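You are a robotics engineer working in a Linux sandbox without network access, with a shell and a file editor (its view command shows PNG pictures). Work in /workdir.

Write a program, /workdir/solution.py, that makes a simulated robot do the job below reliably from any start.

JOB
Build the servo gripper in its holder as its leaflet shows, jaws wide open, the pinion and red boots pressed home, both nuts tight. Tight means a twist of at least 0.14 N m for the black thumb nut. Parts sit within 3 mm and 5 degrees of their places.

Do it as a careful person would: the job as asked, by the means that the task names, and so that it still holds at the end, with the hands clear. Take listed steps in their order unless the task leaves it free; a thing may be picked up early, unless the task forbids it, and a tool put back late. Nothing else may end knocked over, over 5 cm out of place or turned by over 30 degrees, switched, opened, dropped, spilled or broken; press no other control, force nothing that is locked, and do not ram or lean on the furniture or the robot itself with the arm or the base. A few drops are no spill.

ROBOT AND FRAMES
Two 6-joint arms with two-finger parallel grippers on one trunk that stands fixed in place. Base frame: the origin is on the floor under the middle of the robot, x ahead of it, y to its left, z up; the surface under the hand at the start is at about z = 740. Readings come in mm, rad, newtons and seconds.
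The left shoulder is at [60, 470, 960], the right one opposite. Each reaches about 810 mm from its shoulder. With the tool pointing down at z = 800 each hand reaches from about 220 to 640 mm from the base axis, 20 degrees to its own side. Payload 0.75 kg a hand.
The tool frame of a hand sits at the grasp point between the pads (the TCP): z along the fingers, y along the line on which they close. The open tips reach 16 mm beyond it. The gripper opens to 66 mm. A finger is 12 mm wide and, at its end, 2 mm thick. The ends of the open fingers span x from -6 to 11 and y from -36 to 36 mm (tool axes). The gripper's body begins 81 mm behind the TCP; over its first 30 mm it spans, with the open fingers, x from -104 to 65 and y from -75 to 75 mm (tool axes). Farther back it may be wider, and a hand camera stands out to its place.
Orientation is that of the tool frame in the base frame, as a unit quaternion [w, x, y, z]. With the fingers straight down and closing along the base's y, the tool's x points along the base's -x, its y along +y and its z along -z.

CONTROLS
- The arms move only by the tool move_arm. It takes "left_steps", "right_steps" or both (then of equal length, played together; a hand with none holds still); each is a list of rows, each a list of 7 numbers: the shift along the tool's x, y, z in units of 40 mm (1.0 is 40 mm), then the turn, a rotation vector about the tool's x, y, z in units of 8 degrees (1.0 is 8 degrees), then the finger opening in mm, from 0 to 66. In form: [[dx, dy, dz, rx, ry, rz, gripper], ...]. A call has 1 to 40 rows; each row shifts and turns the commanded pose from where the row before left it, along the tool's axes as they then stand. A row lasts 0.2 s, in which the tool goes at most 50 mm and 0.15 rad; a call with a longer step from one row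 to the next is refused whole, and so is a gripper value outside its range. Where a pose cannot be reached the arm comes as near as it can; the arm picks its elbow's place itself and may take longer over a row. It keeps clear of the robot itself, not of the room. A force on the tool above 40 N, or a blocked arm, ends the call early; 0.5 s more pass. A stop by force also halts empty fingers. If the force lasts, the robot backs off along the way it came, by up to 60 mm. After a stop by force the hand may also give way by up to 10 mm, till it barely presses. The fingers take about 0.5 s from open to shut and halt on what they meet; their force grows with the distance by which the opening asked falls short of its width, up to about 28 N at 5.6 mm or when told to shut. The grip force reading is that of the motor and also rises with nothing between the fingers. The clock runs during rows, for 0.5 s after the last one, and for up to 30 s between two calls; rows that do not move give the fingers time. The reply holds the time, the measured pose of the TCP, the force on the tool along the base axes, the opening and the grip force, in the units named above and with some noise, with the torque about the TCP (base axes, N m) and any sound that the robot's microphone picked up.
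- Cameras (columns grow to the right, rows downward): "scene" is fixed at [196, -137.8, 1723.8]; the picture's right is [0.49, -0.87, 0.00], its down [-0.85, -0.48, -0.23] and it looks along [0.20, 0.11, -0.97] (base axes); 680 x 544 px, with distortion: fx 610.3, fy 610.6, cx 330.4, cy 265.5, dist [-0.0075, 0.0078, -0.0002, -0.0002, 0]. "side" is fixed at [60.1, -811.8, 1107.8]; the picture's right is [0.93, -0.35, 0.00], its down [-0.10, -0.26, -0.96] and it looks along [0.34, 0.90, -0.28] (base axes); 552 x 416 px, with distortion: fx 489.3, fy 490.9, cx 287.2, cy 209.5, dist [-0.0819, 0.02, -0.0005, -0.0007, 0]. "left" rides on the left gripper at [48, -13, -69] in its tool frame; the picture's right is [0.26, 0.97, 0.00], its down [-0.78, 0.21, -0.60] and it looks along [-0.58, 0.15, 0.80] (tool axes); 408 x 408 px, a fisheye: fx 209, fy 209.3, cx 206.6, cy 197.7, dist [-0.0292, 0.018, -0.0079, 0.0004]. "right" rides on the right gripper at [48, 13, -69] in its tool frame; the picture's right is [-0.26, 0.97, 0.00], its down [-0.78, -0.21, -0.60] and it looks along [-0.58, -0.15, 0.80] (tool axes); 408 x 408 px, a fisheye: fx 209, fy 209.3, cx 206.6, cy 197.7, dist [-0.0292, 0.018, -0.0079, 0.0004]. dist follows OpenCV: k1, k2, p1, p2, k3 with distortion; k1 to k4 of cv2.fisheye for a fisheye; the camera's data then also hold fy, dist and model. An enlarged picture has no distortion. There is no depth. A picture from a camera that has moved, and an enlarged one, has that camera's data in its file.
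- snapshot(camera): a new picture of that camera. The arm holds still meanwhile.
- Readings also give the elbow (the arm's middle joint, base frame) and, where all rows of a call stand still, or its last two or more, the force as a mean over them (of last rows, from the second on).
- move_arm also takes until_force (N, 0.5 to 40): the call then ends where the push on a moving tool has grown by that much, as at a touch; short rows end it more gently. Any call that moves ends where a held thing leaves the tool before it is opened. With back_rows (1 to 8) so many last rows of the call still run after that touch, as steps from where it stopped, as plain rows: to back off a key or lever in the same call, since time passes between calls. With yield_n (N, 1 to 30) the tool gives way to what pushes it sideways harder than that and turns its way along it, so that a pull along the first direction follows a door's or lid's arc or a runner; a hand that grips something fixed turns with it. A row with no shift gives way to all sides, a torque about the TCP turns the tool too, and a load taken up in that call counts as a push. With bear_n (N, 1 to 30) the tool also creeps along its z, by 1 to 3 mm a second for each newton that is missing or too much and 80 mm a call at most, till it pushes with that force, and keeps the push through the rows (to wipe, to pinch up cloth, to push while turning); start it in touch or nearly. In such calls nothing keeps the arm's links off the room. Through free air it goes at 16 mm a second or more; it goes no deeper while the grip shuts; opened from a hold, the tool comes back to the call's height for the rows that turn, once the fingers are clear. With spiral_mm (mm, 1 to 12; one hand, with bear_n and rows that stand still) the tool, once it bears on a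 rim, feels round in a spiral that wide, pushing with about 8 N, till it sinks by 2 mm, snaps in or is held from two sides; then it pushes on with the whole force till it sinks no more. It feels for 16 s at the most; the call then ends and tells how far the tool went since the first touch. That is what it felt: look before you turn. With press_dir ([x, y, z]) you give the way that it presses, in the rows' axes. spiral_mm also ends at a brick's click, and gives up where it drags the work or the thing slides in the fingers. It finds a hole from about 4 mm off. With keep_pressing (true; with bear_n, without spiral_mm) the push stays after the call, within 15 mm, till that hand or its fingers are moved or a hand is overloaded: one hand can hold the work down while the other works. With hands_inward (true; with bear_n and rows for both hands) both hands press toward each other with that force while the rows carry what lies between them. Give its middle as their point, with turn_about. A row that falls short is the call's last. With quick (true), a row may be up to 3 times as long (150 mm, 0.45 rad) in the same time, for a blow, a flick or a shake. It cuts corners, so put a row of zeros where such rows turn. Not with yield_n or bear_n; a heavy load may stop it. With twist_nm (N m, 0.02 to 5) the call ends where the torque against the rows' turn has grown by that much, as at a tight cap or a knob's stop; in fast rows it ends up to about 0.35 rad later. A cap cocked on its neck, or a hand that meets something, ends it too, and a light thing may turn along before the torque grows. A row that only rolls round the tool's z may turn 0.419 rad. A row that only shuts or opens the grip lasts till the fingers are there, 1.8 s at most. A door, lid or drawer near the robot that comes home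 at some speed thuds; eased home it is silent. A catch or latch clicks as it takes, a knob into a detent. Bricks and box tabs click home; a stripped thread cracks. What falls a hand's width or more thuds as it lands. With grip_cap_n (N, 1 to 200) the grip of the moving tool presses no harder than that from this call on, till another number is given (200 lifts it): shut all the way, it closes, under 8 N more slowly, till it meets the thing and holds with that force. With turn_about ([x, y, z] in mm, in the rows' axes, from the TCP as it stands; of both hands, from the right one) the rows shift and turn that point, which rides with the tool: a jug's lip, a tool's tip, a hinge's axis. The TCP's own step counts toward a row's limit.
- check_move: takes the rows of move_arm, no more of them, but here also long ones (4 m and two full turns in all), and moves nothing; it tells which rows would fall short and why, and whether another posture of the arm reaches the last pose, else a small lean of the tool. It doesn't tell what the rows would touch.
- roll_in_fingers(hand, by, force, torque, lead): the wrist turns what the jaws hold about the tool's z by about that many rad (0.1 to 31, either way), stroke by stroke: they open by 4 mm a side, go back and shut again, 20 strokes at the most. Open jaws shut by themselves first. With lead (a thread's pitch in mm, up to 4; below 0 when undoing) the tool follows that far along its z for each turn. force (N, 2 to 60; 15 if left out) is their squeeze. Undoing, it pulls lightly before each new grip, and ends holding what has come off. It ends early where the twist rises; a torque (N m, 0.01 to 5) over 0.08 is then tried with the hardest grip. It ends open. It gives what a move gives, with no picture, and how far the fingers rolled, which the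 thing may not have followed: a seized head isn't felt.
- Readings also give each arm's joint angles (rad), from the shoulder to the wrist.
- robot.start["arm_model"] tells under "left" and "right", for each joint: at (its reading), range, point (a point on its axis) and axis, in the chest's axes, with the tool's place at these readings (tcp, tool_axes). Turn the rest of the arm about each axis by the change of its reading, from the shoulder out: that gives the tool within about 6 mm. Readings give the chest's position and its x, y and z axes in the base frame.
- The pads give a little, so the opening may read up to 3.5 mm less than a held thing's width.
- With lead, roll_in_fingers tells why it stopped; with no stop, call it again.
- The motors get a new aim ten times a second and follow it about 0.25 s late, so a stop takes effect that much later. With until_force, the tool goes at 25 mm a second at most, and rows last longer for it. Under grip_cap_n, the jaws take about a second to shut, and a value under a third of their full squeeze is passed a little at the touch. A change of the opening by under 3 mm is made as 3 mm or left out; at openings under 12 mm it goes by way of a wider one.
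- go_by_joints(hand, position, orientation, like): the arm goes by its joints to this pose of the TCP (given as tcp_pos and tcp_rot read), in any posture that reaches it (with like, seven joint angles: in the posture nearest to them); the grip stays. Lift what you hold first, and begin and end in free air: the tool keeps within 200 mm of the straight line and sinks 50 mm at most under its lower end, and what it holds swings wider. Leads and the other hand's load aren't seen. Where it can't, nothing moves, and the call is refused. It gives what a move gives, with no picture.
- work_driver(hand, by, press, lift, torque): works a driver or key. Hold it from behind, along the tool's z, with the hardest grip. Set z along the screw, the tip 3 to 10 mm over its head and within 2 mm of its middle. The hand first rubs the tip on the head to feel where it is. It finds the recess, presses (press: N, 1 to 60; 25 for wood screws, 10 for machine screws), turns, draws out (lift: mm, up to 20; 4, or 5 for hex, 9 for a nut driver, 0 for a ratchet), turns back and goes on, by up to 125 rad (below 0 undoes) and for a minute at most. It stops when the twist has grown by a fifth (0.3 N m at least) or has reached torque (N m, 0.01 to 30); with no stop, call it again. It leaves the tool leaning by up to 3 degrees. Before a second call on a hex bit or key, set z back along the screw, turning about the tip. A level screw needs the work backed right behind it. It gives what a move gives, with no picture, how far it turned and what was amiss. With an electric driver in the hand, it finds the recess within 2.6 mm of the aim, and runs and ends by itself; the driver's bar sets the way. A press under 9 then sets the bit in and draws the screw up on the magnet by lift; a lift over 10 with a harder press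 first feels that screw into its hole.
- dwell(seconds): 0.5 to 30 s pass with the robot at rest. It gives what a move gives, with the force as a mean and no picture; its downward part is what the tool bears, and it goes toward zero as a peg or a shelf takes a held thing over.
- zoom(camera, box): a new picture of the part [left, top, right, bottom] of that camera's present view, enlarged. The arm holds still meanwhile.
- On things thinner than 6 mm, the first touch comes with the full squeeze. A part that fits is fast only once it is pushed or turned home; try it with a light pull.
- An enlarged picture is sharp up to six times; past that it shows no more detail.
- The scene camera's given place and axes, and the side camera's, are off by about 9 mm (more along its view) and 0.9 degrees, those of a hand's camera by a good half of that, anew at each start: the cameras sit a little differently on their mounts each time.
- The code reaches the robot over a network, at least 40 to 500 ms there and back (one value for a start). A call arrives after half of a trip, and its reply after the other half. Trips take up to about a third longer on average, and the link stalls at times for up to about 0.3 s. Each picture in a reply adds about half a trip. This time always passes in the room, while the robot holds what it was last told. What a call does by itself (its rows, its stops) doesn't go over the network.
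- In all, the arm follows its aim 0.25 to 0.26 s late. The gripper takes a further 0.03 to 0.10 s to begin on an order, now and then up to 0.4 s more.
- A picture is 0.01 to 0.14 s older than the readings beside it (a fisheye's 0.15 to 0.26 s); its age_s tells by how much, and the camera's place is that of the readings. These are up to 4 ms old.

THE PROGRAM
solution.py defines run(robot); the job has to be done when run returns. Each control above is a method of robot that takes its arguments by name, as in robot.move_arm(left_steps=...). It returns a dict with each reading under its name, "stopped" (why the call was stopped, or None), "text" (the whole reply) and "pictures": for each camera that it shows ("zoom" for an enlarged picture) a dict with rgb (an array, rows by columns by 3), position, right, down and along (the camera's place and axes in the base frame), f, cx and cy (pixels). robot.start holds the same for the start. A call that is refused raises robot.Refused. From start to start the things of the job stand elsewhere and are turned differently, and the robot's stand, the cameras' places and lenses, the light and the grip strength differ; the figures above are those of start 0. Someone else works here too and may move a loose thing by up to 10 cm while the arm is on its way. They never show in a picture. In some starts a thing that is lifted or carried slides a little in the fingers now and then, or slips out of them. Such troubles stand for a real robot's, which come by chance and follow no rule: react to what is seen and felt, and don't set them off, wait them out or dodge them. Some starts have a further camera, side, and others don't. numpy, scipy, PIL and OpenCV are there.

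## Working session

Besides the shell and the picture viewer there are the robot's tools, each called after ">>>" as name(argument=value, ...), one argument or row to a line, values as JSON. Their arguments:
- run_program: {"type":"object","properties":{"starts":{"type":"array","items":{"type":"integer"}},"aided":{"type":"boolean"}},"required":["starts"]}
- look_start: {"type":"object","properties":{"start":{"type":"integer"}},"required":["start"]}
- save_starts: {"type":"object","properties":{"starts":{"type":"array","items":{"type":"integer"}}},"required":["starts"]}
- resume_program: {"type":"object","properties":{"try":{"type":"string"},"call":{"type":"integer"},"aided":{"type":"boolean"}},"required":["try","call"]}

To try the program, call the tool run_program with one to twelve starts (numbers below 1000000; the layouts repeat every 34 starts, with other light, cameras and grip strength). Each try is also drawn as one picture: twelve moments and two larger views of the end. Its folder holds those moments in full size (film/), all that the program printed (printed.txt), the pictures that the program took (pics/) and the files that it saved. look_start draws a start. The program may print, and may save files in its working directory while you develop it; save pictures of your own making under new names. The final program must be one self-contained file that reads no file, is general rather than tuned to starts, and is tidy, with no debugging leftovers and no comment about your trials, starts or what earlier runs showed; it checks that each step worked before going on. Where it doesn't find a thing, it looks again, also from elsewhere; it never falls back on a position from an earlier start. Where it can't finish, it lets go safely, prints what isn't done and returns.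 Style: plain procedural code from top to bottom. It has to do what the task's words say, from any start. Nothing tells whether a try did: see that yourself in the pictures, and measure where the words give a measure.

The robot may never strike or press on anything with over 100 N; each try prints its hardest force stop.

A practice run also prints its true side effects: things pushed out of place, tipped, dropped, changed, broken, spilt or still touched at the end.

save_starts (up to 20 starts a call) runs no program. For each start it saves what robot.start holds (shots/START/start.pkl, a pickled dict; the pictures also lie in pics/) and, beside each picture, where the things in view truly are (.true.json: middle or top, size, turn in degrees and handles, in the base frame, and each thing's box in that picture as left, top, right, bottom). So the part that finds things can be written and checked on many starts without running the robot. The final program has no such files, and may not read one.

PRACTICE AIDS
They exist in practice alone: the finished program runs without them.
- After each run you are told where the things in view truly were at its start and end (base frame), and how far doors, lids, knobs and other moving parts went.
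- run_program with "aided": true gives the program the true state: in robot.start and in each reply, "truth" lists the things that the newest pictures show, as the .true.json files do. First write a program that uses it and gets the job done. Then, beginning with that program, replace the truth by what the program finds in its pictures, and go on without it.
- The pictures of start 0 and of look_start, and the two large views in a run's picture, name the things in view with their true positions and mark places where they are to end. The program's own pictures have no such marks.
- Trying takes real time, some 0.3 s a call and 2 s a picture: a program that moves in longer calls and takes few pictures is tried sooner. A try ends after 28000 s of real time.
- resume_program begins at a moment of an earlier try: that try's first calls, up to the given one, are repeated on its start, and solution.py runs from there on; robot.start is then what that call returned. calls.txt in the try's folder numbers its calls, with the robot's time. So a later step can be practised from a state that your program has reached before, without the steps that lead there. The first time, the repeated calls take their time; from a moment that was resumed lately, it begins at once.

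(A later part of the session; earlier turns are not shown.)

```bash
cd /workdir; grep -E "STEP|FAILED|SLIPPED|END|Error|plan|drag|cross|examine|search|TEXT" runs/053_start473/log.txt | cut -c1-200 | head -80
```

```text
4 6 examine holder False [('1.70', array([484.7, 38. , 744.2, -0.2, -0.3, -90.4])), ('1.57', array([484.7, 38. , 744.3, -0.3, 0.2, 89.6])), ('0.76', array([489.5, 30.3, 740. , -0. , 0. , 1. ]))]
36 76 examine servo False [('0.38', array([197.3, 96.7, 739. , -0. , 0. , 165.3])), ('0.37', array([203.7, 101.6, 739. , 0. , 0. , -51.9])), ('0.35', array([203.4, 102.3, 739. , 0. , 0. , 128.8]))]
37 76 examine servo False [('0.50', array([586.1, 262.7, 739.1, 0.1, 0. , 21.4])), ('0.42', array([580.5, 270.1, 739.1, -0. , 0. , 89.7])), ('0.42', array([580.5, 270.1, 739.1, -0. , -0. , -90.3]))]
38 76 examine servo False [('0.38', array([184.1, -14.1, 738.9, -0. , -0. , 89.8])), ('0.37', array([196.5, -15.9, 738.9, -0. , -0. , -151.6])), ('0.37', array([195.9, -16.1, 738.9, -0. , 0. , 29.3]))
41 84 examine servo True [('1.05', array([546.4, -43.1, 751.7, -19.9, 41. , -68.6])), ('0.87', array([555.2, -48.8, 749.3, -46.3, 63.5, -92.2])), ('0.81', array([555.1, -42.9, 747.1, -25.9, 17. , -114
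46 104 cross servo 2 [('1.45', array([493.1, 35.4, 818.1, -21.3, 38.6, -62.6])), ('1.29', array([542.2, -22.3, 766.3, -25.7, 17.7, -113.9])), ('1.17', array([536.8, -21.7, 772.4, -46.9, 63.5, -91.7]))
50 114 examine servo True [('0.87', array([376.8, 260.1, 768.1, -0.7, 96.2, -0.3])), ('0.78', array([378.2, 260.1, 766. , 127.2, 1. , 126.9])), ('0.75', array([413.5, 260.2, 767.2, -0.3, -92.3, 0.8]))
51 114 examine servo True [('0.72', array([398.2, 260.9, 765.4, 0.4, 89.7, -0.4])), ('0.71', array([402.7, 260.9, 778.4, 167.4, 0.2, 65.5])), ('0.71', array([402.7, 260.9, 778.3, -0.2, 137.2, -0.3]))]
55 132 cross servo 2 [('1.30', array([372.2, 259.4, 782.5, -1.5, 96.5, 0.1])), ('1.06', array([372.2, 259.4, 782.6, -126.8, -0. , -126.8])), ('1.03', array([408.2, 260.2, 783.9, 128.6, 2. , -125.6]))]
59 142 examine servo True [('0.71', array([558.1, -70.7, 754.9, -58.7, 21.2, -153.4])), ('0.59', array([553.4, -72.9, 753.8, 10.1, 48.7, 18. ])), ('0.56', array([609. , -87.4, 775.7, -134.4, 6. , 27.9
63 153 cross servo 2 [('1.01', array([562.9, -69.1, 752.5, -59.5, 21. , -153.5])), ('0.71', array([606.3, -89. , 776.8, -134.6, 6. , 27.9])), ('0.71', array([589.6, -73. , 765.2, -44.5, -55.2, 147.7])
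67 163 examine servo True [('0.87', array([301.3, 261.9, 766.4, 127.4, -1.5, -126. ])), ('0.85', array([301.3, 261.9, 766.3, -1.1, -90.6, 0.9])), ('0.84', array([291.6, 262.2, 781.2, 178.7, -0.4, 5.2]
68 163 examine servo True [('0.74', array([335.3, 260.4, 781. , 177.9, -0.4, -7.9])), ('0.74', array([335.3, 260.4, 781. , -0.3, -174.9, 2.9])), ('0.68', array([337. , 260.2, 739.7, -0. , 0. , -0. ]))
72 180 cross servo 2 [('1.32', array([286.4, 260.6, 797.5, 178.8, -0.3, 1.9])), ('1.32', array([286.4, 260.5, 797.5, 0.3, 178.8, -1.8])), ('1.28', array([287.7, 259. , 751.4, -2.4, 3.5, -2.1]))] [([60
76 189 examine servo True [('0.80', array([287. , -129. , 759.9, -49.6, -65. , -96.6])), ('0.55', array([311.9, -96.4, 776.3, 31.6, -109.2, -4.1])), ('0.55', array([294.4, -91.2, 738.7, -0. , -0. , 62
80 201 cross servo 2 [('1.01', array([280.8, -139. , 776.9, -49.8, -64.4, -96.9])), ('0.86', array([283. , -88.2, 782.6, 99.5, 67.8, -44.9])), ('0.71', array([311.5, -97.2, 778.5, -143.7, -41.4, 93.4]
82 209 examine plate False [('1.87', array([448.3, 167.1, 739.8, 0.1, -0. , 72.1])), ('0.69', array([448.8, 167.5, 739.2, 0. , -0. , 12.9])), ('0.66', array([458. , 173.7, 739.2, 0. , 0. , 163.8]))]
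83 209 examine pinion False [('1.85', array([322.5, 44.2, 738.5, -0.1, -0.1, 5.2]))]
84 209 examine rack False [('0.09', array([548.8, 163.8, 739.2, 0. , 0. , 97.7])), ('0.08', array([536.2, 160.7, 739.2, -0. , 0. , 135.8])), ('0.08', array([527.1, 131.5, 739.2, -0. , -0. , -150.1]))]
85 209 examine rack False [('1.66', array([396.6, -124.4, 739.2, 0.1, -0.1, 153.4])), ('0.50', array([397.9, -125. , 739.3, 0.1, 0. , 122.2])), ('0.41', array([392.1, -123.1, 739.3, -0. , 0.1, -171.8]
86 209 examine rack False [('0.03', array([562.7, -41.8, 739.2, 0. , -0. , -119.1])), ('0.03', array([582.3, -25.1, 739.3, -0. , 0. , 22.7])), ('0.03', array([563.6, -34.5, 739.3, 0. , -0. , -83. ]))]
87 209 examine rack False [('0.10', array([552.5, 163.9, 739.2, -0. , 0. , 83.2])), ('0.08', array([522.4, 144.1, 739.2, -0. , 0. , 150.2])), ('0.08', array([542.6, 152.3, 739.2, -0. , -0. , 112.5]))]
88 209 examine rack False [('0.51', array([502.1, -171.8, 739.3, -0. , -0.3, 175.8])), ('0.41', array([565.6, -181.6, 739.2, 0. , -0. , -0.2])), ('0.28', array([495.7, -171.1, 739.1, 0. , -0. , -156.8
89 209 examine rack False [('0.03', array([588.1, 6.9, 739.3, -0. , 0. , 88.6])), ('0.03', array([558.6, -34.3, 739.3, 0. , -0. , -113.9])), ('0.02', array([558.9, -19. , 739.2, 0. , 0. , 127. ]))]
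94 222 examine rack True [('0.61', array([601.9, 190.1, 799.4, -42.1, -80.9, -11.6])), ('0.60', array([605.9, 198.2, 796.5, -13.1, -91.1, -4. ])), ('0.60', array([556. , 256.8, 778.4, -166.1, 0.4, 68.
98 235 cross rack 2 [('0.77', array([579.7, 169.5, 793.7, -54.4, -53.2, -72. ])), ('0.74', array([599.3, 198.4, 803.9, -12.5, -91.3, -3.5])), ('0.72', array([596.2, 191.7, 803. , -42.1, -80.9, -10.9])
105 251 examine rack True [('1.76', array([342.1, 184.9, 739.3, 0. , -0.1, 1.4])), ('1.75', array([342.1, 184.9, 739.4, 0. , -0.2, 1.4])), ('1.11', array([331.4, 191.3, 744.9, 16.9, 34.8, -14.9]))]
106 251 examine rack True [('1.29', array([342.9, 184.3, 740.7, 0.2, 0.1, -178.8])), ('1.27', array([342.8, 184.3, 740.8, 0.3, 0.1, -178.7])), ('0.91', array([332.8, 190.5, 746.5, 30.5, 58. , -10.3]))
110 270 cross rack 2 [('3.36', array([342.1, 184.7, 739.3, -0.1, -0.2, 1.4])), ('3.34', array([342.1, 184.7, 739.3, -0.1, -0.2, 1.4])), ('1.57', array([337.4, 196.4, 742.8, 15.6, 1.6, 14.5]))] [([419.
112 276 examine cover False [('1.99', array([415.8, -68.7, 740.4, -0.1, 0.1, 76.4])), ('0.79', array([415.7, -68.7, 739.8, -0.1, -0. , 103.1])), ('0.54', array([414.3, -71.7, 739. , 0. , 0. , 43.1]))]
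113 276 examine nut False [('1.90', array([295.8, -89. , 739.2, 0. , 0. , 0. ]))]
114 276 examine nut False [('0.46', array([538.5, -241.7, 739.2, -0. , -0. , 0. ]))]
115 276 examine nut False [('0.27', array([193.1, 116.1, 739.2, -0. , -0. , -0. ]))]
116 276 examine nut False [('0.42', array([533.2, -245.3, 739.4, 0. , -0. , -0. ]))]
117 276 examine nut False [('0.31', array([193.6, 115.8, 739.2, -0. , -0. , -0. ]))]
118 276 examine nut False []
123 286 examine nut True [('0.87', array([424. , 264.8, 750.1, 70.4, 69.8, -69.1])), ('0.83', array([422.5, 249.9, 749.7, -68.5, 68.7, 69.4])), ('0.64', array([421.4, 268. , 756.5, 79. , 101.9, -43.5]
127 294 cross nut 2 [('1.21', array([422.8, 263.5, 754.1, 70.4, 69.5, -70.1])), ('1.04', array([423.2, 248.3, 749.8, -61.5, 72.9, 78.4])), ('0.95', array([421.8, 267.3, 760.4, 58.8, 43.3, -97.3]))] [(
134 310 examine nut True [('1.03', array([301.2, 266.9, 750. , 69.8, 71.3, -67.5])), ('0.82', array([305.6, 251.5, 750.1, -70.4, 70.1, 68.9])), ('0.79', array([294.7, 261.1, 747.1, -0.3, 70.6, 0.3]))]
135 310 examine nut True [('1.18', array([364.5, 265.7, 751.8, 67. , 71.2, -66.5])), ('1.04', array([365.1, 250.3, 752.4, -71.2, 70. , 69.2])), ('0.66', array([369.5, 259.3, 756.7, -160.8, 3. , 69.7])
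139 319 cross nut 2 [('1.60', array([365.8, 264.2, 750. , 67.1, 72.2, -67.8])), ('1.50', array([369.3, 248.8, 747.9, -66.1, 68.7, 71.7])), ('0.90', array([347. , 256.7, 783.2, -160.7, 0.4, 70.6]))] [(
144 332 examine boot False [('1.93', array([380.4, 34.8, 751.1, -34.7, -84.8, -34.9])), ('1.70', array([363.6, 51.4, 750.7, 101.4, -41.5, 100.9])), ('1.57', array([364. , 35.5, 748.4, -100.6, -42.3, -
145 332 examine boot False [('1.61', array([291. , -155. , 749.8, -87.5, -55. , -87.8])), ('1.24', array([301.3, -133.8, 749.3, 50.3, -79.7, 50.1])), ('1.11', array([285.8, -140.3, 748.8, 113.1, -25.6
149 342 cross boot 2 [('3.87', array([380.8, 34.8, 747.9, -34.9, -85.2, -35.1])), ('2.66', array([363.8, 51.5, 747.6, 99.4, -41.1, 102.6])), ('2.62', array([364.7, 34.7, 747.5, -105.2, -43.1, -101.1])
151 347 examine boot False [('1.62', array([291. , -155. , 749.9, -87.5, -55. , -87.8])), ('1.24', array([301.3, -133.8, 749.3, 50.3, -79.7, 50.1])), ('1.10', array([285.8, -140.3, 748.8, 113.1, -25.7
155 355 cross boot 2 [('3.39', array([292.1, -155.2, 749. , -87.5, -55.4, -87.6])), ('2.61', array([302.3, -133.7, 748.9, 50.2, -79.8, 50.2])), ('2.12', array([308.3, -150.3, 748.4, -19.6, -88.4, -20.
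159 360 examine servo False [('0.38', array([197. , 97. , 739. , -0. , 0. , 166.9])), ('0.36', array([203.7, 102. , 738.9, 0. , -0. , -52.8])), ('0.35', array([197.3, 97.3, 738.9, 0. , 0. , -13.4]))]
160 360 examine servo False [('0.37', array([196.7, -16.7, 739. , 0. , 0. , -151. ])), ('0.36', array([196.7, -16.7, 738.9, 0. , 0. , 29.2])), ('0.34', array([196.6, -1.5, 738.8, 0. , 0. , 159. ]))]
161 360 examine servo False [('0.44', array([211. , 9.6, 738.9, -0. , 0. , -90.3])), ('0.43', array([211.5, 9.6, 739. , 0. , 0. , 88.1])), ('0.33', array([196.1, -0. , 738.9, -0. , -0. , -23.3]))]
166 370 examine servo True [('0.90', array([393.4, 259.1, 766.3, 0.9, 90.8, 0.8])), ('0.87', array([426.5, 258.8, 779.1, 0.3, -139. , -1.4])), ('0.87', array([393.5, 259.1, 766.3, -127.5, 1.3, -126.1]
167 370 examine servo True [('0.93', array([415.9, 280.6, 775.4, 133.3, -11. , 24.4])), ('0.80', array([396.4, 258.7, 766. , 0.6, 89.3, 0.8])), ('0.78', array([396.4, 258.7, 765.9, -126.1, 0.9, -127.5
171 388 cross servo 2 [('1.28', array([413.7, 277.9, 780.2, 132.9, -10.8, 23.6])), ('1.13', array([393.1, 256. , 779.4, 1.5, 89.5, 1.1])), ('1.08', array([412.5, 256.8, 758. , -5.1, 2.3, -179.6]))] [(
175 397 examine servo True [('0.69', array([611.4, -83. , 778. , -139. , -1.8, 28.6])), ('0.64', array([559.6, -69.5, 755.9, -59.6, 31.3, -154.5])), ('0.56', array([545.4, -73. , 754.5, 18. , 42.3, 15
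179 409 cross servo 2 [('0.84', array([605.3, -86.8, 780.6, -138.4, 0.3, 29.2])), ('0.78', array([597. , -87.3, 779.6, -121.5, -19. , 66.3])), ('0.76', array([596.7, -89. , 780.9, 19.5, -119.9, -49.1]
183 419 examine servo True [('0.90', array([304.4, 261.6, 766.4, -1.1, -91.2, 0.8])), ('0.86', array([301.1, 261.6, 765.9, 126. , -1.5, -127.4])), ('0.86', array([290.1, 262. , 781.5, -0.3, -177.9, 1.
184 419 examine servo True [('0.70', array([330.7, 260.3, 780.9, 0. , 179.2, -3. ])), ('0.70', array([330.7, 260.3, 780.9, 178.1, -0. , 1.2])), ('0.70', array([337.7, 260. , 739.6, 0. , 0. , 0.1]))]
188 437 cross servo 2 [('1.25', array([297.6, 261.1, 783.3, 2.5, -90.8, -2. ])), ('1.24', array([286.3, 260. , 793.4, 178.1, 1.2, -7.7])), ('1.24', array([286.3, 260.1, 793.4, 1.2, -175. , 2.7]))] [([
193 451 examine nut False [('0.44', array([536.8, -241.3, 739.3, -0. , -0. , 0. ]))]
194 451 examine nut False [('0.21', array([196. , 117.4, 739.2, -0. , 0. , 0. ]))]
195 451 examine nut False [('0.67', array([390.3, -318.7, 739. , 0. , -0. , -0. ]))]
200 458 examine nut True [('0.90', array([424.5, 265.5, 749.7, 67.6, 66.3, -71.7])), ('0.73', array([427.4, 249.9, 750. , -69.3, 69. , 69.6])), ('0.64', array([423.6, 268.1, 756.2, 72.3, 99.3, -40.2])
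201 458 examine nut True [('0.68', array([455.3, 264.6, 750. , 70.4, 69.3, -69.6])), ('0.59', array([461. , 249.6, 750. , -66.4, 69.2, 68.3])), ('0.55', array([457.8, 265.9, 746. , 71.2, 41.4, -111.1]
205 468 cross nut 2 [('1.22', array([421.7, 264.8, 754.9, 70.1, 61.4, -72.3])), ('1.07', array([419.3, 267.7, 761.1, 42.8, 40.6, -81.2])), ('1.04', array([413.7, 252.3, 777.4, -69.7, 69.3, 69.3]))] [(
212 483 examine nut True [('1.00', array([305.2, 266.5, 750.4, 69.8, 71.5, -67.2])), ('0.77', array([307.7, 251. , 749.8, -69.8, 70. , 68.7])), ('0.73', array([310.9, 257.4, 756.4, -149.9, 22.1, 77.8]
213 483 examine nut True [('1.06', array([368. , 264.7, 747.2, 66.3, 71.2, -66.2])), ('1.02', array([370. , 249.5, 746.1, -71.2, 70. , 69.2])), ('0.59', array([368.5, 257.7, 758.3, -169.9, 0.8, 55.3])
217 492 cross nut 2 [('1.47', array([367. , 264.6, 749.3, 66.3, 74. , -67.3])), ('1.44', array([341.9, 247.1, 779.3, -65.5, 69.5, 73.3])), ('0.87', array([348.1, 257.6, 782.3, -167.3, -3. , 55.1]))] [
224 505 examine servo False [('0.38', array([580.6, 274.9, 739. , 0. , 0. , 89.8])), ('0.37', array([580.6, 274.9, 738.9, 0. , -0. , -90.2])), ('0.31', array([576.2, 271. , 739. , 0. , 0.1, -58.8]))]
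225 505 examine servo False [('0.43', array([211.5, 9.2, 738.9, -0. , 0. , 91.5])), ('0.43', array([211.1, 9.4, 738.9, -0. , -0. , -90.3])), ('0.33', array([206.6, -9.7, 738.9, -0. , -0. , -121.5]))]
226 505 examine servo False [('0.37', array([196.6, -16.9, 738.9, -0. , 0. , -151.4])), ('0.37', array([183.8, -13.5, 738.9, -0. , -0. , 91.6])), ('0.37', array([196.8, -17.1, 739. , 0. , 0. , 30.4]))
229 512 examine servo True [('0.89', array([555. , -45.1, 757.2, -66. , 59.5, -107.8])), ('0.88', array([578.8, -81.4, 748.9, 14.5, 119.2, 125.2])), ('0.85', array([554.4, -44.9, 779.4, -60.3, 120.5, 
234 529 cross servo 2 [('1.21', array([558.2, -49.6, 754.3, -65.4, 59.9, -108. ])), ('1.07', array([548.1, -45. , 786.2, -57.2, 84.6, 85.4])), ('1.05', array([550.5, -35.2, 763.1, -0.1, 21.6, 58.9]))]
238 539 examine servo True [('0.92', array([378.6, 259.8, 767.8, -0.1, 95.9, -0. ])), ('0.87', array([414.6, 270.9, 771.1, -117.8, -48.3, 86.8])), ('0.86', array([414.8, 259.9, 764.4, 123.1, 0. , -131
239 539 examine servo True [('0.72', array([396.4, 260.4, 765.6, 0.4, 89.6, 0. ])), ('0.72', array([410. , 260.3, 776.8, 0.6, 131.4, 0.2])), ('0.72', array([410. , 260.3, 776.9, -163.9, 0.7, -73.9]))]
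243 555 cross servo 2 [('1.28', array([373.8, 257.1, 779.9, 0.2, 95. , -0.4])), ('1.14', array([374.4, 256.8, 780. , -126.1, 1.8, -127.6])), ('1.12', array([413.4, 270.6, 773.4, -116.4, -48.3, 87. ]))
247 565 examine servo True [('0.66', array([558. , -69.8, 755.4, -58.9, 26.3, -151.4])), ('0.61', array([542.7, -75.2, 754.4, 16.3, 44.9, 13.2])), ('0.60', array([562.3, -106.6, 757.9, -60.6, 36. , 31
251 576 cross servo 2 [('0.89', array([612.6, -62.4, 749.8, -40.4, -46.8, 154.8])), ('0.87', array([562.4, -68.3, 752.9, -60.1, 25.3, -150.8])), ('0.75', array([617.2, -80.3, 770.3, 14.9, -123.3, -48.
255 587 examine servo True [('0.89', array([306.9, 261.7, 766.1, -1. , -90.7, 0.6])), ('0.86', array([291.1, 262. , 781.1, 179. , -0.4, 2.9])), ('0.86', array([291.1, 262. , 781.1, 0.4, 178.1, -1.5]))
256 587 examine servo True [('0.74', array([336.8, 260.4, 781.2, -0.4, -176.2, 2.5])), ('0.74', array([336.8, 260.4, 781.2, 178.3, -0.4, -5.9])), ('0.68', array([318.3, 260.3, 777.8, 164.9, 1.1, 68.1]
260 603 cross servo 2 [('1.32', array([285.9, 259.2, 795.7, -178.5, -0.1, -0.5])), ('1.32', array([285.9, 259.2, 795.7, -0.1, 179.6, 2.4])), ('1.28', array([293.8, 260. , 788.3, -0.9, -133.9, 1.7]))] 
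265 616 examine nut False [('0.47', array([538.3, -241.3, 739.2, 0. , -0. , -0. ]))]
```

```bash
cd /workdir; cat src/i_survey.py
```

```text
# ---------------------------------------------------------------------------
# Finding things on the table by their colours and outlines
# ---------------------------------------------------------------------------

# Logarithms of red over green, blue over green and brightness, each against the green mat's.
TONES = {"mat": (0, 0, 0), "shade": (0, 0, -0.45), "board": (-0.35, -0.12, -0.35), "tape": (0.3, -0.62, 0.05),
         "blue": (-0.28, 0.66, -0.5), "yellow": (0.35, -1.1, -0.05), "orange": (0.65, -0.52, -0.33),
         "red": (1.2, 0, -0.55), "black": (0.08, 0.04, -1.1), "dark": (0.13, 0.1, -0.55),
         "grey": (0.15, 0.12, -0.1), "white": (0.17, 0.08, 0.35)}
MAT = ["mat", "shade"]
COLOURS = {"holder": ["white", "grey", "dark", "black"], "servo": ["black", "dark"], "plate": ["blue"],
           "pinion": ["orange"], "rack": ["white", "grey"], "cover": ["yellow", "tape"], "nut": ["black", "dark"],
           "boot": ["red"]}

# The part of the table that the hands reach (from and to x, from and to y), and the step of its map.
REACHED = (200, 800, -420, 420)
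MAP_STEP = 2.0

# The share of a kind's edges that a picture has to show; a nut's knurled rim is not in its shape.
EDGES_NEEDED = {kind: 0.33 for kind in SHAPES} | {"nut": 0.22}

# The kinds whose ends only a close look tells apart.
ENDS_ALIKE = ("servo", "boot")

# Views of the holder that show up an arm's offsets: lean, swing and roll of the tool in degrees, and distance.
CALIBRATION_VIEWS = [(10, 0, 0, 125), (20, 35, 60, 105), (40, 20, 140, 115), (15, -20, 20, 90),
                     (25, -35, -65, 110), (35, -10, -140, 90)]


def viewing_pose(work, arm, target, lean, swing, roll, distance):
    """A pose in free air with the target ahead of the fingers; it leans as much more as the reach needs."""
    heading = np.arctan2(*(target - arm["shoulder"])[1::-1])
    for more in range(0, 60, 5):
        pose = tool_along(heading + swing * DEG * (1 - more / 80), (lean + more) * DEG) @ turn_z(roll * DEG)
        pose = shift(target) @ pose @ shift(15, 0, -distance)
        pose = lifted(pose, max(0.0, travel_height(work) + 12 - lowest_point(arm, pose)))
        if posture_cost(arm, pose) < 3:
            return pose
    return None


def go_and_look(work, target, swing, distance):
    """Bring the nearer hand to where it sees the target. Gives its camera, or None."""
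    for arm in sorted(work["arms"].values(), key=lambda arm: np.linalg.norm(target - arm["shoulder"])):
        for lean in (25, 5):
            pose = viewing_pose(work, arm, target, lean, swing, 0, distance)
            if pose is not None:
                make_room(work, arm)
                travel(work, arm, pose, WIDE_OPEN)
                return arm["hand"]
    return None


def pocket_shade(fit):
    """How much darker the empty housing shows where its pocket is thought to be than at its other end."""
    points = [[x, y, 32.7] for x in (15, 19, 23, 27) for y in (-6, -2, 2, 6)]
    pixels = [project(fit["view"], apply(fit["seen"] @ turn_z(angle), points)) for angle in (0, np.pi)]
    pocket, other_end = sample(fit["view"]["rgb"].mean(axis=2), np.array(pixels)).mean(axis=1)
    return (other_end - pocket) / (other_end + pocket + 1)


def calibrate(work, arm):
    """Learn the offsets of an arm's joints and camera. Tells whether enough views were good.

    These close views also settle which way round the housing stands.
    """
    make_room(work, arm)
    fits, fingers = [], False
    for angles in CALIBRATION_VIEWS:
        pose = viewing_pose(work, arm, apply(holder_pose(work), [0, 0, 35]), *angles)
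        if pose is None:
            continue
        travel(work, arm, pose, WIDE_OPEN)
        fingers = fingers or look_at_fingers(work, arm)
        fits.append(look_at_housing(work, arm["hand"]))
    fits = [fit for fit in fits if fit["good"]]
    note("pocket", np.array([pocket_shade(fit) for fit in fits]))  #D
    note("calibrated", arm["hand"], len(fits), known(work, arm["hand"] + " base"), known(work, "holder"), known(work, arm["hand"] + " joints") / DEG, six(from_six(known(work, arm["hand"]))))  #D
    if not fingers or len(fits) < 4:
        return False
    if np.median([pocket_shade(fit) for fit in fits]) < 0:
        work["estimate"][UNKNOWNS["holder"]] += [0, 0, 0, np.pi]
    arm["looseness"] = np.clip(arm["looseness"] * np.sqrt(np.mean([fit["surprise"] for fit in fits[1:]]) / 3), 0.7, 5)
    note("looseness", arm["looseness"])  #D
    return True


def mark_colours(view):
    """Give each pixel of a view the name of the nearest tone."""
    rgb = view["rgb"] + 4
    green = (rgb[..., 1] > 1.08 * rgb[..., 0]) & (rgb[..., 1] > 1.04 * rgb[..., 2]) & (rgb[..., 1] > 60)
    mat = np.median(rgb[green], axis=0) if green.mean() > 0.02 else rgb.mean() * np.array([0.93, 1.12, 0.96])
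    logs = np.log(rgb / mat)
    tones = np.dstack([logs[..., 0] - logs[..., 1], logs[..., 2] - logs[..., 1], logs.mean(axis=2)])
    distances = [np.sum(((tones - tone) * [1, 1, 0.35]) ** 2, axis=2) for tone in TONES.values()]
    view["colours"] = np.argmin(distances, axis=0)
    return view


def grown(mask, size):
    return cv2.dilate(np.uint8(mask), np.ones((size, size)))


def opened(mask, size):
    """The mask without what is narrower than so many pixels."""
    return cv2.morphologyEx(np.uint8(mask), cv2.MORPH_OPEN, np.ones((size, size)))


def coloured(view, names):
    return np.isin(view["colours"], [list(TONES).index(name) for name in names])


def without(view, mask):
    """The view with bare mat in place of what the mask covers."""
    return dict(view, colours=np.where(mask, list(TONES).index("mat"), view["colours"]))


def on_level(view, camera, pixel, height):
    """The point of the room at that height which a pixel shows."""
    ray = camera[:3, :3] @ [*((pixel - view["centre"]) / view["f"]), 1]
    return camera[:3, 3] + ray * (height - camera[2, 3]) / ray[2]


def paint(image, view, bodies, corner=(0, 0), scale=1.0):
    """Fill the outlines of bodies that are given in the camera's frame."""
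    for shape, pose in bodies:
        for corners in shape["pieces"]:
            pixels = np.clip((project(view, apply(pose, corners)) - corner) * scale, -3000, 3000)
            cv2.fillConvexPoly(image, cv2.convexHull(np.round(pixels * 16).astype(np.int32)), 1, shift=4)
    return image


def covered_by(work, view, bodies, grow=0):
    """The pixels of a view that bodies of the room cover, and so many more all round."""
    mask = paint(np.zeros(view["rgb"].shape[:2], np.uint8), view, placed(inverse(true_camera(work, view)), bodies))
    return grown(mask, 2 * grow + 1) > 0


def colour_weigher(work, view, part):
    """A boot has few edges, so a fit of one counts only as far as it covers the red in the view. See locate."""
    if part["kind"] != "boot":
        return None
    eye, red = true_camera(work, view), coloured(mark_colours(view), COLOURS["boot"])
    other = covered_by(work, view, [body for body in obstacles(work, but=part) if body[0] is SHAPES["boot"]], 5)
    in_sight = ~covered_by(work, view, placed(eye, hand_screens(work, view, load=False)), 3)

    def weigh(bodies):
        own = covered_by(work, view, placed(eye, bodies))
        match = np.sum(own & red & in_sight) / max(np.sum((own | red & ~other) & in_sight), 1)
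        return min(1.0, match / 0.9) ** 4
    return weigh


def shapes_of(kind):
    return [SHAPES["holder"], SHAPES["housing"]] if kind == "holder" else [SHAPES[kind]]


def bodies_of(kind, pose):
    return [(shape, pose) for shape in shapes_of(kind)]


def scan(work, view, kind, poses, radius, grain):
    """Slide each pose by up to radius mm to where its outline is full of the kind's colour and stands free.

    The poses share one middle. Gives pairs of score and pose, the best first.
    """
    camera, middle = true_camera(work, view), middle_of(kind, poses[0])
    to_camera = inverse(camera)
    seen = apply(to_camera, middle)
    if seen[2] < 40:
        return []
    scale = seen[2] / view["f"] / grain
    size = max(np.linalg.norm(shape["corners"] - centre_of(kind), axis=1).max() for shape in shapes_of(kind))
    half, span = int((size * 1.2 + 6) / grain), int(radius / grain)
    grid = np.dstack(np.meshgrid(*[np.arange(-half - span, half + span + 1) / scale] * 2)) + project(view, seen)
    inside = np.all((grid >= 0) & (grid < view["size"]), axis=2)
    own, other = (sample(mask.astype(np.float32), grid) * inside
                  for mask in (coloured(view, COLOURS[kind]), ~coloured(view, MAT)))
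    if own.sum() * grain ** 2 < 100:
        return []
    around, matches = (0.7 * own + 0.3 * other).astype(np.float32), []
    for pose in poses:
        mask = paint(np.zeros((2 * half + 1,) * 2, np.float32), view, bodies_of(kind, to_camera @ pose),
                     project(view, seen) - half / scale, scale)
        ring = cv2.dilate(mask, np.ones((int(10 / grain) | 1,) * 2)) - mask
        score = (cv2.matchTemplate(own.astype(np.float32), mask / (mask.sum() + 1), cv2.TM_CCORR)
                 - cv2.matchTemplate(around, ring / (ring.sum() + 1), cv2.TM_CCORR))
        _, best, _, place = cv2.minMaxLoc(score)
        target = on_level(view, camera, project(view, seen) + (np.array(place) - span) / scale, middle[2])
        matches.append((best, shift(target - middle) @ pose))
    return sorted(matches, key=lambda match: -match[0])


def candidates(work, view, kind, centre, radius):
    """The likeliest places of a kind within the radius of the centre, short of the leaflet with its pictures."""
    matches, count = [], int(np.ceil(radius / 55))
    for offset in itertools.product((np.arange(count) - (count - 1) / 2) * 110, repeat=2):
        if np.hypot(*offset) < radius + 40 and centre[0] + offset[0] < work["leaflet"] + 40:
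            poses = lying_at(work, kind, centre[:2] + offset, RESTS[kind][:1], 15)
            matches += scan(work, view, kind, poses, 80, 2.0)[:1]
    chosen = []
    for score, pose in sorted(matches, key=lambda match: -match[0]):
        middle = middle_of(kind, pose)
        in_range = np.hypot(*(middle - centre)[:2]) < radius and middle[0] < work["leaflet"]
        if in_range and all(np.linalg.norm(middle - other) > 20 for _, other in chosen):
            chosen.append((score, middle))
    note("candidates", kind, [("%.2f" % s, p[:2].round()) for s, p in chosen[:4]])  #D
    return [middle for score, middle in chosen[:3] if score > max(0.12, chosen[0][0] - 0.25)]


def any_side_down(kind):
    """Turns that put each side of a part, and each direction in between, downward."""
    turns = []
    for tilt in np.arange(0, 181, 15 if SYMMETRY[kind] > 2 else 22.5) * DEG:
        count = 1 if SYMMETRY[kind] > 2 or np.sin(tilt) < 0.1 else 4 * int(1.3 + 3 * np.sin(tilt)) // SYMMETRY[kind]
        turns += [turn_y(tilt) @ turn_z(2 * np.pi * k / count / SYMMETRY[kind]) for k in range(count)]
    return turns


def marks_seen(view, bodies, screens):
    """How much of the marks on the bodies a view shows; that tells their ends apart."""
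    edges = seen_edges(view, [(dict(shape, edges=shape["marks"], rounds=[]), pose) for shape, pose in bodies], screens)
    return match_edges(view, *edge_pixels(view, edges), 1.5)[1].mean() if len(edges) > 5 else 0.0


def close_view(work, camera, kind, middles):
    """An enlarged picture that holds a thing of that kind at any of these places, and the camera's pose for it."""
    reach = np.linalg.norm(SHAPES[kind]["high"] - SHAPES[kind]["low"]) / 2 + 22
    around = reach * np.vstack([np.eye(3), -np.eye(3)])
    view = take_view(work, camera, np.vstack([middle + around for middle in middles]), 0)
    return dict(view, eye=true_camera(work, view), screens=hand_screens(work, view))


def fit_guess(view, kind, guess, bodies, starts=None):
    """Refine a guess of a thing's pose by a view, and add to its score how well it fits."""
    to_camera, pivot = inverse(view["eye"]), shift(middle_of(kind, guess["pose"]))
    own, screens = bodies_of(kind, to_camera @ guess["pose"]), view["screens"] + placed(to_camera, bodies)
    if starts:
        starts = [about(to_camera, start) for start in starts]
        fit = locate(view, own, to_camera @ pivot, guess["doubt"], screens, starts, 4.0, 2)
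    else:
        fit = fit_edges(view, own, to_camera @ pivot, guess["doubt"], screens)
    score = (fit["found"] + 0.4 * marks_seen(view, placed(fit["motion"], own), screens)) * min(1.0, fit["count"] / 40)
    return {"pose": about(pivot, from_six(fit["six"])) @ guess["pose"], "score": guess["score"] + score,
            "doubt": np.linalg.inv(np.linalg.inv(guess["doubt"]) + fit["information"]) + spread(1.0, 1.5)}


def fit_matches(view, kind, matches, most, degrees):
    """Guesses of a thing's pose, from so many of the best matches that are turned differently."""
    guesses, tried = [], []
    for score, pose in sorted(matches, key=lambda match: -match[0] - 0.05 * (np.abs(match[1][2, :3]).max() > 0.99)):
        if len(tried) < most and all(np.linalg.norm(apart(kind, pose, other)[3:]) > 25 * DEG for other in tried):
            tried.append(pose)
            guess = {"pose": pose, "doubt": spread([2.5, 2.5, 1.5], degrees), "score": score}
            guesses.append(fit_guess(view, kind, guess, []))
    return guesses


def near_holder(work, point):
    """Whether a thing that is seen at this point may lie up on the housing."""
    return np.linalg.norm((point - holder_pose(work)[:3, 3])[:2]) < 120


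def examine(work, camera, kind, middle, tumbled):
    """Look closely at what may be a thing of that kind. Gives guesses of its pose, the best first.

    One that has not tumbled lies on the table as it came.
    """
    make_room(work, work["arms"].get(camera))
    view = mark_colours(close_view(work, camera, kind, [middle]))
    matches = scan(work, view, kind, lying_at(work, kind, middle, RESTS[kind][:1], 7.5), 24 if tumbled else 14, 0.8)
    guesses = fit_matches(view, kind, matches, 5, [0.3, 0.3, 5])
    if tumbled:
        poses = lying_at(work, kind, middle, any_side_down(kind), 15)
        matches = scan(work, view, kind, poses, 24, 1.2)
        if near_holder(work, middle):
            rise_by = shift((view["eye"][:3, 3] - middle) * 55 / (view["eye"][2, 3] - middle[2]))
            matches += scan(work, view, kind, [rise_by @ pose for pose in poses], 24, 1.2)
        guesses += fit_matches(view, kind, matches, 36, 10)
    guesses.sort(key=lambda guess: -guess["score"])
    note("examine", kind, tumbled, [("%.2f" % g["score"], six(g["pose"])) for g in guesses[:3]])  #D
    if guesses: sketch(view, "examine %s %.2f" % (kind, guesses[0]["score"]), [(shape, inverse(view["eye"]) @ guesses[0]["pose"]) for shape in shapes_of(kind)])  #D
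    return [dict(guess, view=view) for guess in guesses]


def best_quarter_turn(kind, pose, views, bodies):
    """A part may look much the same from its other end or side, so each quarter turn of its pose has its say."""
    trials = []
    for quarter in range(4):
        turned = about(shift(middle_of(kind, pose)), turn_z(quarter * np.pi / 2)) @ pose
        trial = {"pose": turned, "doubt": spread(1.5, 3), "score": 0.1 * (quarter == 0)}
        for view in views:
            trial = fit_guess(view, kind, trial, bodies)
        trials.append(trial)
    note("quarters", kind, ["%.2f" % trial["score"] for trial in trials])  #D
    best = max(trials, key=lambda trial: trial["score"])
    return pose if best is trials[0] else best["pose"]


def is_its_twin(work, part, pose):
    """Whether what is seen at a pose is the other part of that kind."""
    middle = middle_of(part["kind"], pose)
    return any(shape is SHAPES[part["kind"]] and np.linalg.norm(middle_of(part["kind"], other) - middle) < 11
               for shape, other in obstacles(work, but=part, fixtures=False))


def cross_examine(work, part, guesses, tumbled):
    """Choose among guesses of a part's pose and find its height, by two views of a hand. Gives the pose, or None."""
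    kind, bodies = part["kind"], obstacles(work, but=part, fixtures=False)
    first, middle = guesses[0]["view"], middle_of(kind, guesses[0]["pose"])
    ray = (first["eye"][:3, 3] - middle) / (first["eye"][2, 3] - middle[2])
    top = travel_height(work) + 10 if tumbled and near_holder(work, middle) else table_height(work) + 20 + 20 * tumbled
    ends = [middle + ray * (height - middle[2]) for height in (table_height(work), top)]
    views = []
    for swing in (-40, 40):
        camera = go_and_look(work, np.mean(ends, axis=0), swing, 105)
        views += [close_view(work, camera, kind, ends)] if camera else []
    results = []
    for guess in guesses[:12]:
        low = resting(work, kind, guess["pose"])[2, 3] - guess["pose"][2, 3]
        heights = np.arange(low, top - middle_of(kind, guess["pose"])[2], 6) if tumbled else [low]
        along = np.concatenate([ray, np.zeros(3)]) * (40 if tumbled else 1)
        trials = []
        for order in itertools.permutations(views):
            trial = dict(guess, doubt=guess["doubt"] + np.outer(along, along))
            for view in order:
                starts = [shift(ray * height) for height in heights] if view is order[0] else None
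                trial = fit_guess(view, kind, trial, bodies, starts)
            trials.append(trial)
        for trial in trials:
            sunk = resting(work, kind, trial["pose"])[2, 3] - trial["pose"][2, 3]
            trial["score"] -= 0.15 * max(sunk - 2.5, 0) + 9 * is_its_twin(work, part, trial["pose"])
        results.append(max(trials, key=lambda trial: trial["score"]))
    results.sort(key=lambda result: -result["score"])
    note("cross", kind, len(views), [("%.2f" % g["score"], six(g["pose"])) for g in results[:3]], truth(kind))  #D
    for view in [first] + views: sketch(view, "cross %s %.2f" % (kind, results[0]["score"]), [(SHAPES[kind], inverse(view["eye"]) @ results[0]["pose"])])  #D
    if DEV["sketch"]: pickle.dump((dict(work, robot=None), part, guesses, views, tumbled), open("dbg/cross_%d.pkl" % DEV["n"], "wb")) if tumbled else None  #D
    if results[0]["score"] < 0.7 + 0.65 * len(views):
        return None
    return best_quarter_turn(kind, results[0]["pose"], [*views, first], bodies)


def search(work, view, part, centre, radius, tumbled):
    """The pose of a missing part within the radius of the centre, or None."""
    kind = part["kind"]
    places = [examine(work, view["camera"], kind, middle, tumbled)
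              for middle in candidates(work, view, kind, centre, radius)]
    places = [[guess for guess in guesses if not is_its_twin(work, part, guess["pose"])] for guesses in places]
    places = [guesses for guesses in places if guesses and guesses[0]["score"] >= (0.5 if tumbled else 1.2)]
    if not places:
        return None
    guesses = max(places, key=lambda guesses: guesses[0]["score"])
    pose = cross_examine(work, part, guesses, tumbled) if tumbled or kind in ENDS_ALIKE else guesses[0]["pose"]
    flat = None if pose is None else laid_flat(work, kind, pose)
    return pose if flat is None else flat


def look_at_part(work, camera, part, mm, degrees):
    """Find a loose part about where it is thought to lie. Gives how far it was from there, or None."""
    kind, flat = part["kind"], laid_flat(work, part["kind"], part["pose"])
    pose = part["pose"] if flat is None else flat
    view = take_view(work, camera, apply(pose, SHAPES[kind]["corners"]), 4 + 2 * mm)
    middle = shift(middle_of(kind, pose))
    others = obstacles(work, but=part, fixtures=False)
    screens = hand_screens(work, view) + placed(inverse(true_camera(work, view)), others)
    doubt = spread(min(mm, 2.5), min(degrees, 5)) if flat is None else spread([mm, mm, 0.8], [0.3, 0.3, degrees])
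    fit = refine(work, view, [(SHAPES[kind], inverse(middle) @ pose)],
                 lambda estimate: inverse(true_camera(work, view, estimate)) @ middle,
                 doubt, screens, EDGES_NEEDED[kind])
    if not fit["good"]:
        return None
    eye = true_camera(work, view)
    seen = eye @ fit["seen"]
    if flat is not None:
        seen = shift(on_level(view, eye, project(view, fit["seen"][:3, 3]), middle[2, 3])) @ turn_z(yaw_of(seen))
    note("part", kind, flat is not None, six(inverse(middle) @ seen))  #D
    part["pose"] = seen @ inverse(middle) @ pose
    return np.linalg.norm(to_six(inverse(middle) @ seen) * [1, 1, 1, 20, 20, 20])


def overview(work):
    """The scene camera's whole view, with the arms out of it."""
    make_room(work)
    return mark_colours(take_view(work, "scene"))


def find_holder(work):
    """Tells whether the holder with its housing was found."""
    view = overview(work)
    for middle in candidates(work, view, "holder", np.array([520, 0, 0]), 320):
        for guess in examine(work, "scene", "holder", middle, False)[:1]:
            if guess["score"] > 1.0:
                work["estimate"][UNKNOWNS["holder"]] = [*guess["pose"][:2, 3], TABLE_HEIGHT, yaw_of(guess["pose"])]
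                if look_at_housing(work, "scene")["good"]:
                    return True
    return False


def solid_body(corners):
    corners = np.asarray(corners, float)
    return make_shape([{"corners": corners, "edges": segment(corners[0], corners[1])}]), np.eye(4)


def from_above(work, view, names):
    """For a grid over the table: where a view shows these colours."""
    x0, x1, y0, y1 = REACHED
    x, y = np.meshgrid(np.arange(x0, x1, MAP_STEP), np.arange(y0, y1, MAP_STEP), indexing="ij")
    pixels = project(view, apply(inverse(true_camera(work, view)), np.dstack([x, y, 0 * x + table_height(work)])))
    inside = np.all((pixels >= 0) & (pixels < view["size"]), axis=2)
    return inside & (sample(coloured(view, names).astype(np.float32), pixels) > 0.5)


def leaflet_foot(work, view):
    """How far ahead the leaflet stands on the table, behind the holder."""
    sheet = opened(from_above(work, view, ["white"]), 14)
    x = REACHED[0] + MAP_STEP * np.nonzero(sheet)[0]
    x = x[x > known(work, "holder")[0] + 90]
    return np.percentile(x, 1) if len(x) > 300 else np.inf


def map_table(work, view):
    """From a view without the kit: the free mat, and what else stands there as rough solids."""
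    (x0, _, y0, y1), table = REACHED, table_height(work)
    shown, mat, yellow, white = (from_above(work, view, names) for names in (TONES, MAT, ["yellow", "tape"], ["white"]))
    tape = grown(yellow, 3) > opened(~mat, 9)
    taken = opened(~(mat | tape) | ~shown, 3)
    work["mat room"] = cv2.distanceTransform(np.pad(1 - taken, 1), cv2.DIST_L2, 5)[1:-1, 1:-1] * MAP_STEP
    top = cv2.convexHull(np.argwhere(work["mat room"] > 12)[:, ::-1].astype(np.int32))
    taken *= cv2.fillConvexPoly(np.zeros_like(taken), top, 1)
    work["fixtures"] = []
    for contour in cv2.findContours(taken, cv2.RETR_EXTERNAL, cv2.CHAIN_APPROX_NONE)[0]:
        blob = cv2.drawContours(np.zeros_like(taken), [contour], -1, 1, -1)
        width = 2 * MAP_STEP * cv2.distanceTransform(blob, cv2.DIST_L2, 5).max()
        is_label = width < 32 and white[blob > 0].mean() > 0.3 and blob.sum() * MAP_STEP ** 2 > 2.5 * width ** 2
        if width > 10 and not is_label and white[blob > 0].sum() * MAP_STEP ** 2 < 8000:
            polygon = cv2.boxPoints(cv2.minAreaRect(contour))[:, ::-1] * MAP_STEP + [x0, y0]
            work["fixtures"].append(solid_body(raised(polygon, table, table + min(85, 1.6 * width))))
    if work["leaflet"] < np.inf:
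        profile = ((0, 0), (90, 0), (90, 280))
        corners = [[work["leaflet"] + back, y, table + up] for y in (y0, y1) for back, up in profile]
        work["fixtures"].append(solid_body(corners))
    if DEV["sketch"]: cv2.imwrite("dbg/map_%d.png" % DEV["n"], np.uint8(np.dstack([taken * 255, np.minimum(work["mat room"] * 4, 255), white * 255]))[::-1, ::-1])  #D
    note("fixtures", work["leaflet"], [((s["low"] + s["high"])[:2] / 2 - known(work, "holder")[:2]).round() for s, _ in work["fixtures"] if s["high"][1] > known(work, "holder")[1] - 225])  #D


def mat_room(work, x, y):
    """How far a place is from the mat's edge and from things that are not of the kit."""
    row, column = int((x - REACHED[0]) / MAP_STEP), int((y - REACHED[2]) / MAP_STEP)
    rows, columns = work["mat room"].shape
    return work["mat room"][row, column] if 0 <= row < rows and 0 <= column < columns else 0.0


def changes(picture, before):
    """Where a picture differs from an earlier one of the same camera."""
    ratio = np.log((picture + 12) / (before + 12))
    differs = np.abs(ratio - np.median(ratio, axis=(0, 1))).max(axis=2) > 0.14
    return grown(opened(differs, 3), 3) > 0


def last_seen(part):
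    return part["last"] if part["pose"] is None else part["pose"]


def lose(part):
    """The part is not where it was thought to be, and may lie any way up."""
    part.update(state="loose", pose=None, last=last_seen(part))


def find_part(work, view, changed, part):
    """The pose of a missing part: where the table has changed, else anywhere on it, else from the hands."""
    kind, centre = part["kind"], holder_pose(work)[:3, 3]
    known_bodies, pose = obstacles(work, fixtures=False), None
    if part["last"] is not None:
        alike = [body for body in known_bodies
                 if any(body[0] is SHAPES[other] for other in HOLDS if COLOURS[other] == COLOURS[kind])]
        likely = changed | covered_by(work, view, bodies_of(kind, part["last"]), 5)
        likely &= ~covered_by(work, view, alike, 1)
        pose = search(work, without(view, ~likely), part, centre, 380, True)
    if pose is None:
        pose = search(work, without(view, covered_by(work, view, known_bodies, 2)), part, centre, 380, False)
    for offset in ((90, 0), (0, 120), (0, -120), (-150, 90), (-150, -110)):
        place = centre + [*offset, 0]
        camera = go_and_look(work, place, 0, 170) if pose is None else None
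        if camera:
            near = mark_colours(take_view(work, camera))
            hidden = known_bodies + placed(true_camera(work, near), hand_screens(work, near))
            pose = search(work, without(near, covered_by(work, near, hidden, 3)), part, place, 150, True)
    return pose


def survey(work):
    """Look the table over, and find each loose part that is not where it was. Gives the scene camera's picture."""
    view = overview(work)
    look_at_housing(work, "scene")
    work["leaflet"] = leaflet_foot(work, view)
    changed = changes(view["rgb"], view["rgb"] if work["before"] is None else work["before"])
    loose = [part for part in work["parts"] if part["state"] == "loose"]
    for part in loose:
        if part["pose"] is not None:
            disturbed = changed[covered_by(work, view, bodies_of(part["kind"], part["pose"]))].mean() > 0.15
            if disturbed and look_at_part(work, "scene", part, 1.5, 2) is None:
                lose(part)
    for part in loose:
        if part["pose"] is None:
            part["pose"] = find_part(work, view, changed, part)
    map_table(work, without(view, covered_by(work, view, obstacles(work, fixtures=False), 2)))
    return view["rgb"]
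```

```bash
cd /workdir; grep -E "candidates servo|fixtures|candidates rack|candidates nut" runs/053_start473/log.txt | cut -c1-250 | head -20; ls runs/053_start473/ runs/053_start473/pics | head -30; head -c 2500 runs/053_start473/printed.txt
```

```text
35 76 candidates servo [('0.31', array([197., 112.])), ('0.30', array([572., 259.])), ('0.30', array([196., -21.])), ('0.30', array([402., -314.]))]
40 84 candidates servo [('0.16', array([576., -27.])), ('0.10', array([542., 113.])), ('0.08', array([578., 90.])), ('0.04', array([548., -42.]))]
49 114 candidates servo [('0.43', array([411., 280.])), ('0.37', array([434., 260.]))]
58 142 candidates servo [('0.21', array([570., -74.]))]
66 163 candidates servo [('0.46', array([292., 268.])), ('0.43', array([351., 259.])), ('0.05', array([364., 53.]))]
75 189 candidates servo [('0.45', array([301., -87.]))]
83 209 candidates rack [('0.40', array([551., 129.])), ('0.38', array([418., -140.])), ('0.37', array([567., -26.])), ('0.35', array([571., 39.]))]
86 209 candidates rack [('0.40', array([551., 129.])), ('0.37', array([533., -174.])), ('0.37', array([567., -26.])), ('0.35', array([571., 39.]))]
91 220 candidates rack []
93 222 candidates rack [('0.25', array([547., 232.])), ('0.04', array([495., 221.]))]
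101 244 candidates rack []
104 251 candidates rack [('0.67', array([324., 190.])), ('0.56', array([364., 180.])), ('0.41', array([218., 128.])), ('0.18', array([255., 20.]))]
112 276 candidates nut [('0.58', array([296., -89.])), ('0.51', array([541., -247.])), ('0.33', array([183., 123.])), ('0.32', array([425., -322.]))]
115 276 candidates nut [('0.51', array([541., -247.])), ('0.33', array([183., 123.])), ('0.32', array([425., -322.])), ('0.26', array([211., -15.]))]
120 284 candidates nut [('0.00', array([559., 5.]))]
122 286 candidates nut [('0.32', array([439., 263.])), ('0.00', array([414., 206.]))]
130 303 candidates nut []
133 310 candidates nut [('0.41', array([282., 258.])), ('0.35', array([370., 259.])), ('0.00', array([370., 70.]))]
142 328 candidates nut [('0.05', array([371., 37.]))]
155 355 fixtures 580.0 [array([128., 69.]), array([106., -44.]), array([111., -3.]), array([142., -45.])]
runs/053_start473/:
calls.txt
dbg
film
film.png
log.txt
pics
printed.txt
rec.pkl
solution.py

runs/053_start473/pics:
000_left.json
000_left.png
000_right.json
000_right.png
000_scene.json
000_scene.png
000_side.json
000_side.png
004_zoom.json
004_zoom.png
005_zoom.json
005_zoom.png
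006_zoom.json
006_zoom.png
009_zoom.json
009_zoom.png
010_zoom.json
010_zoom.png
not built in: servo, plate, pinion, rack, rack, cover, nut, nut, boot, boot
```

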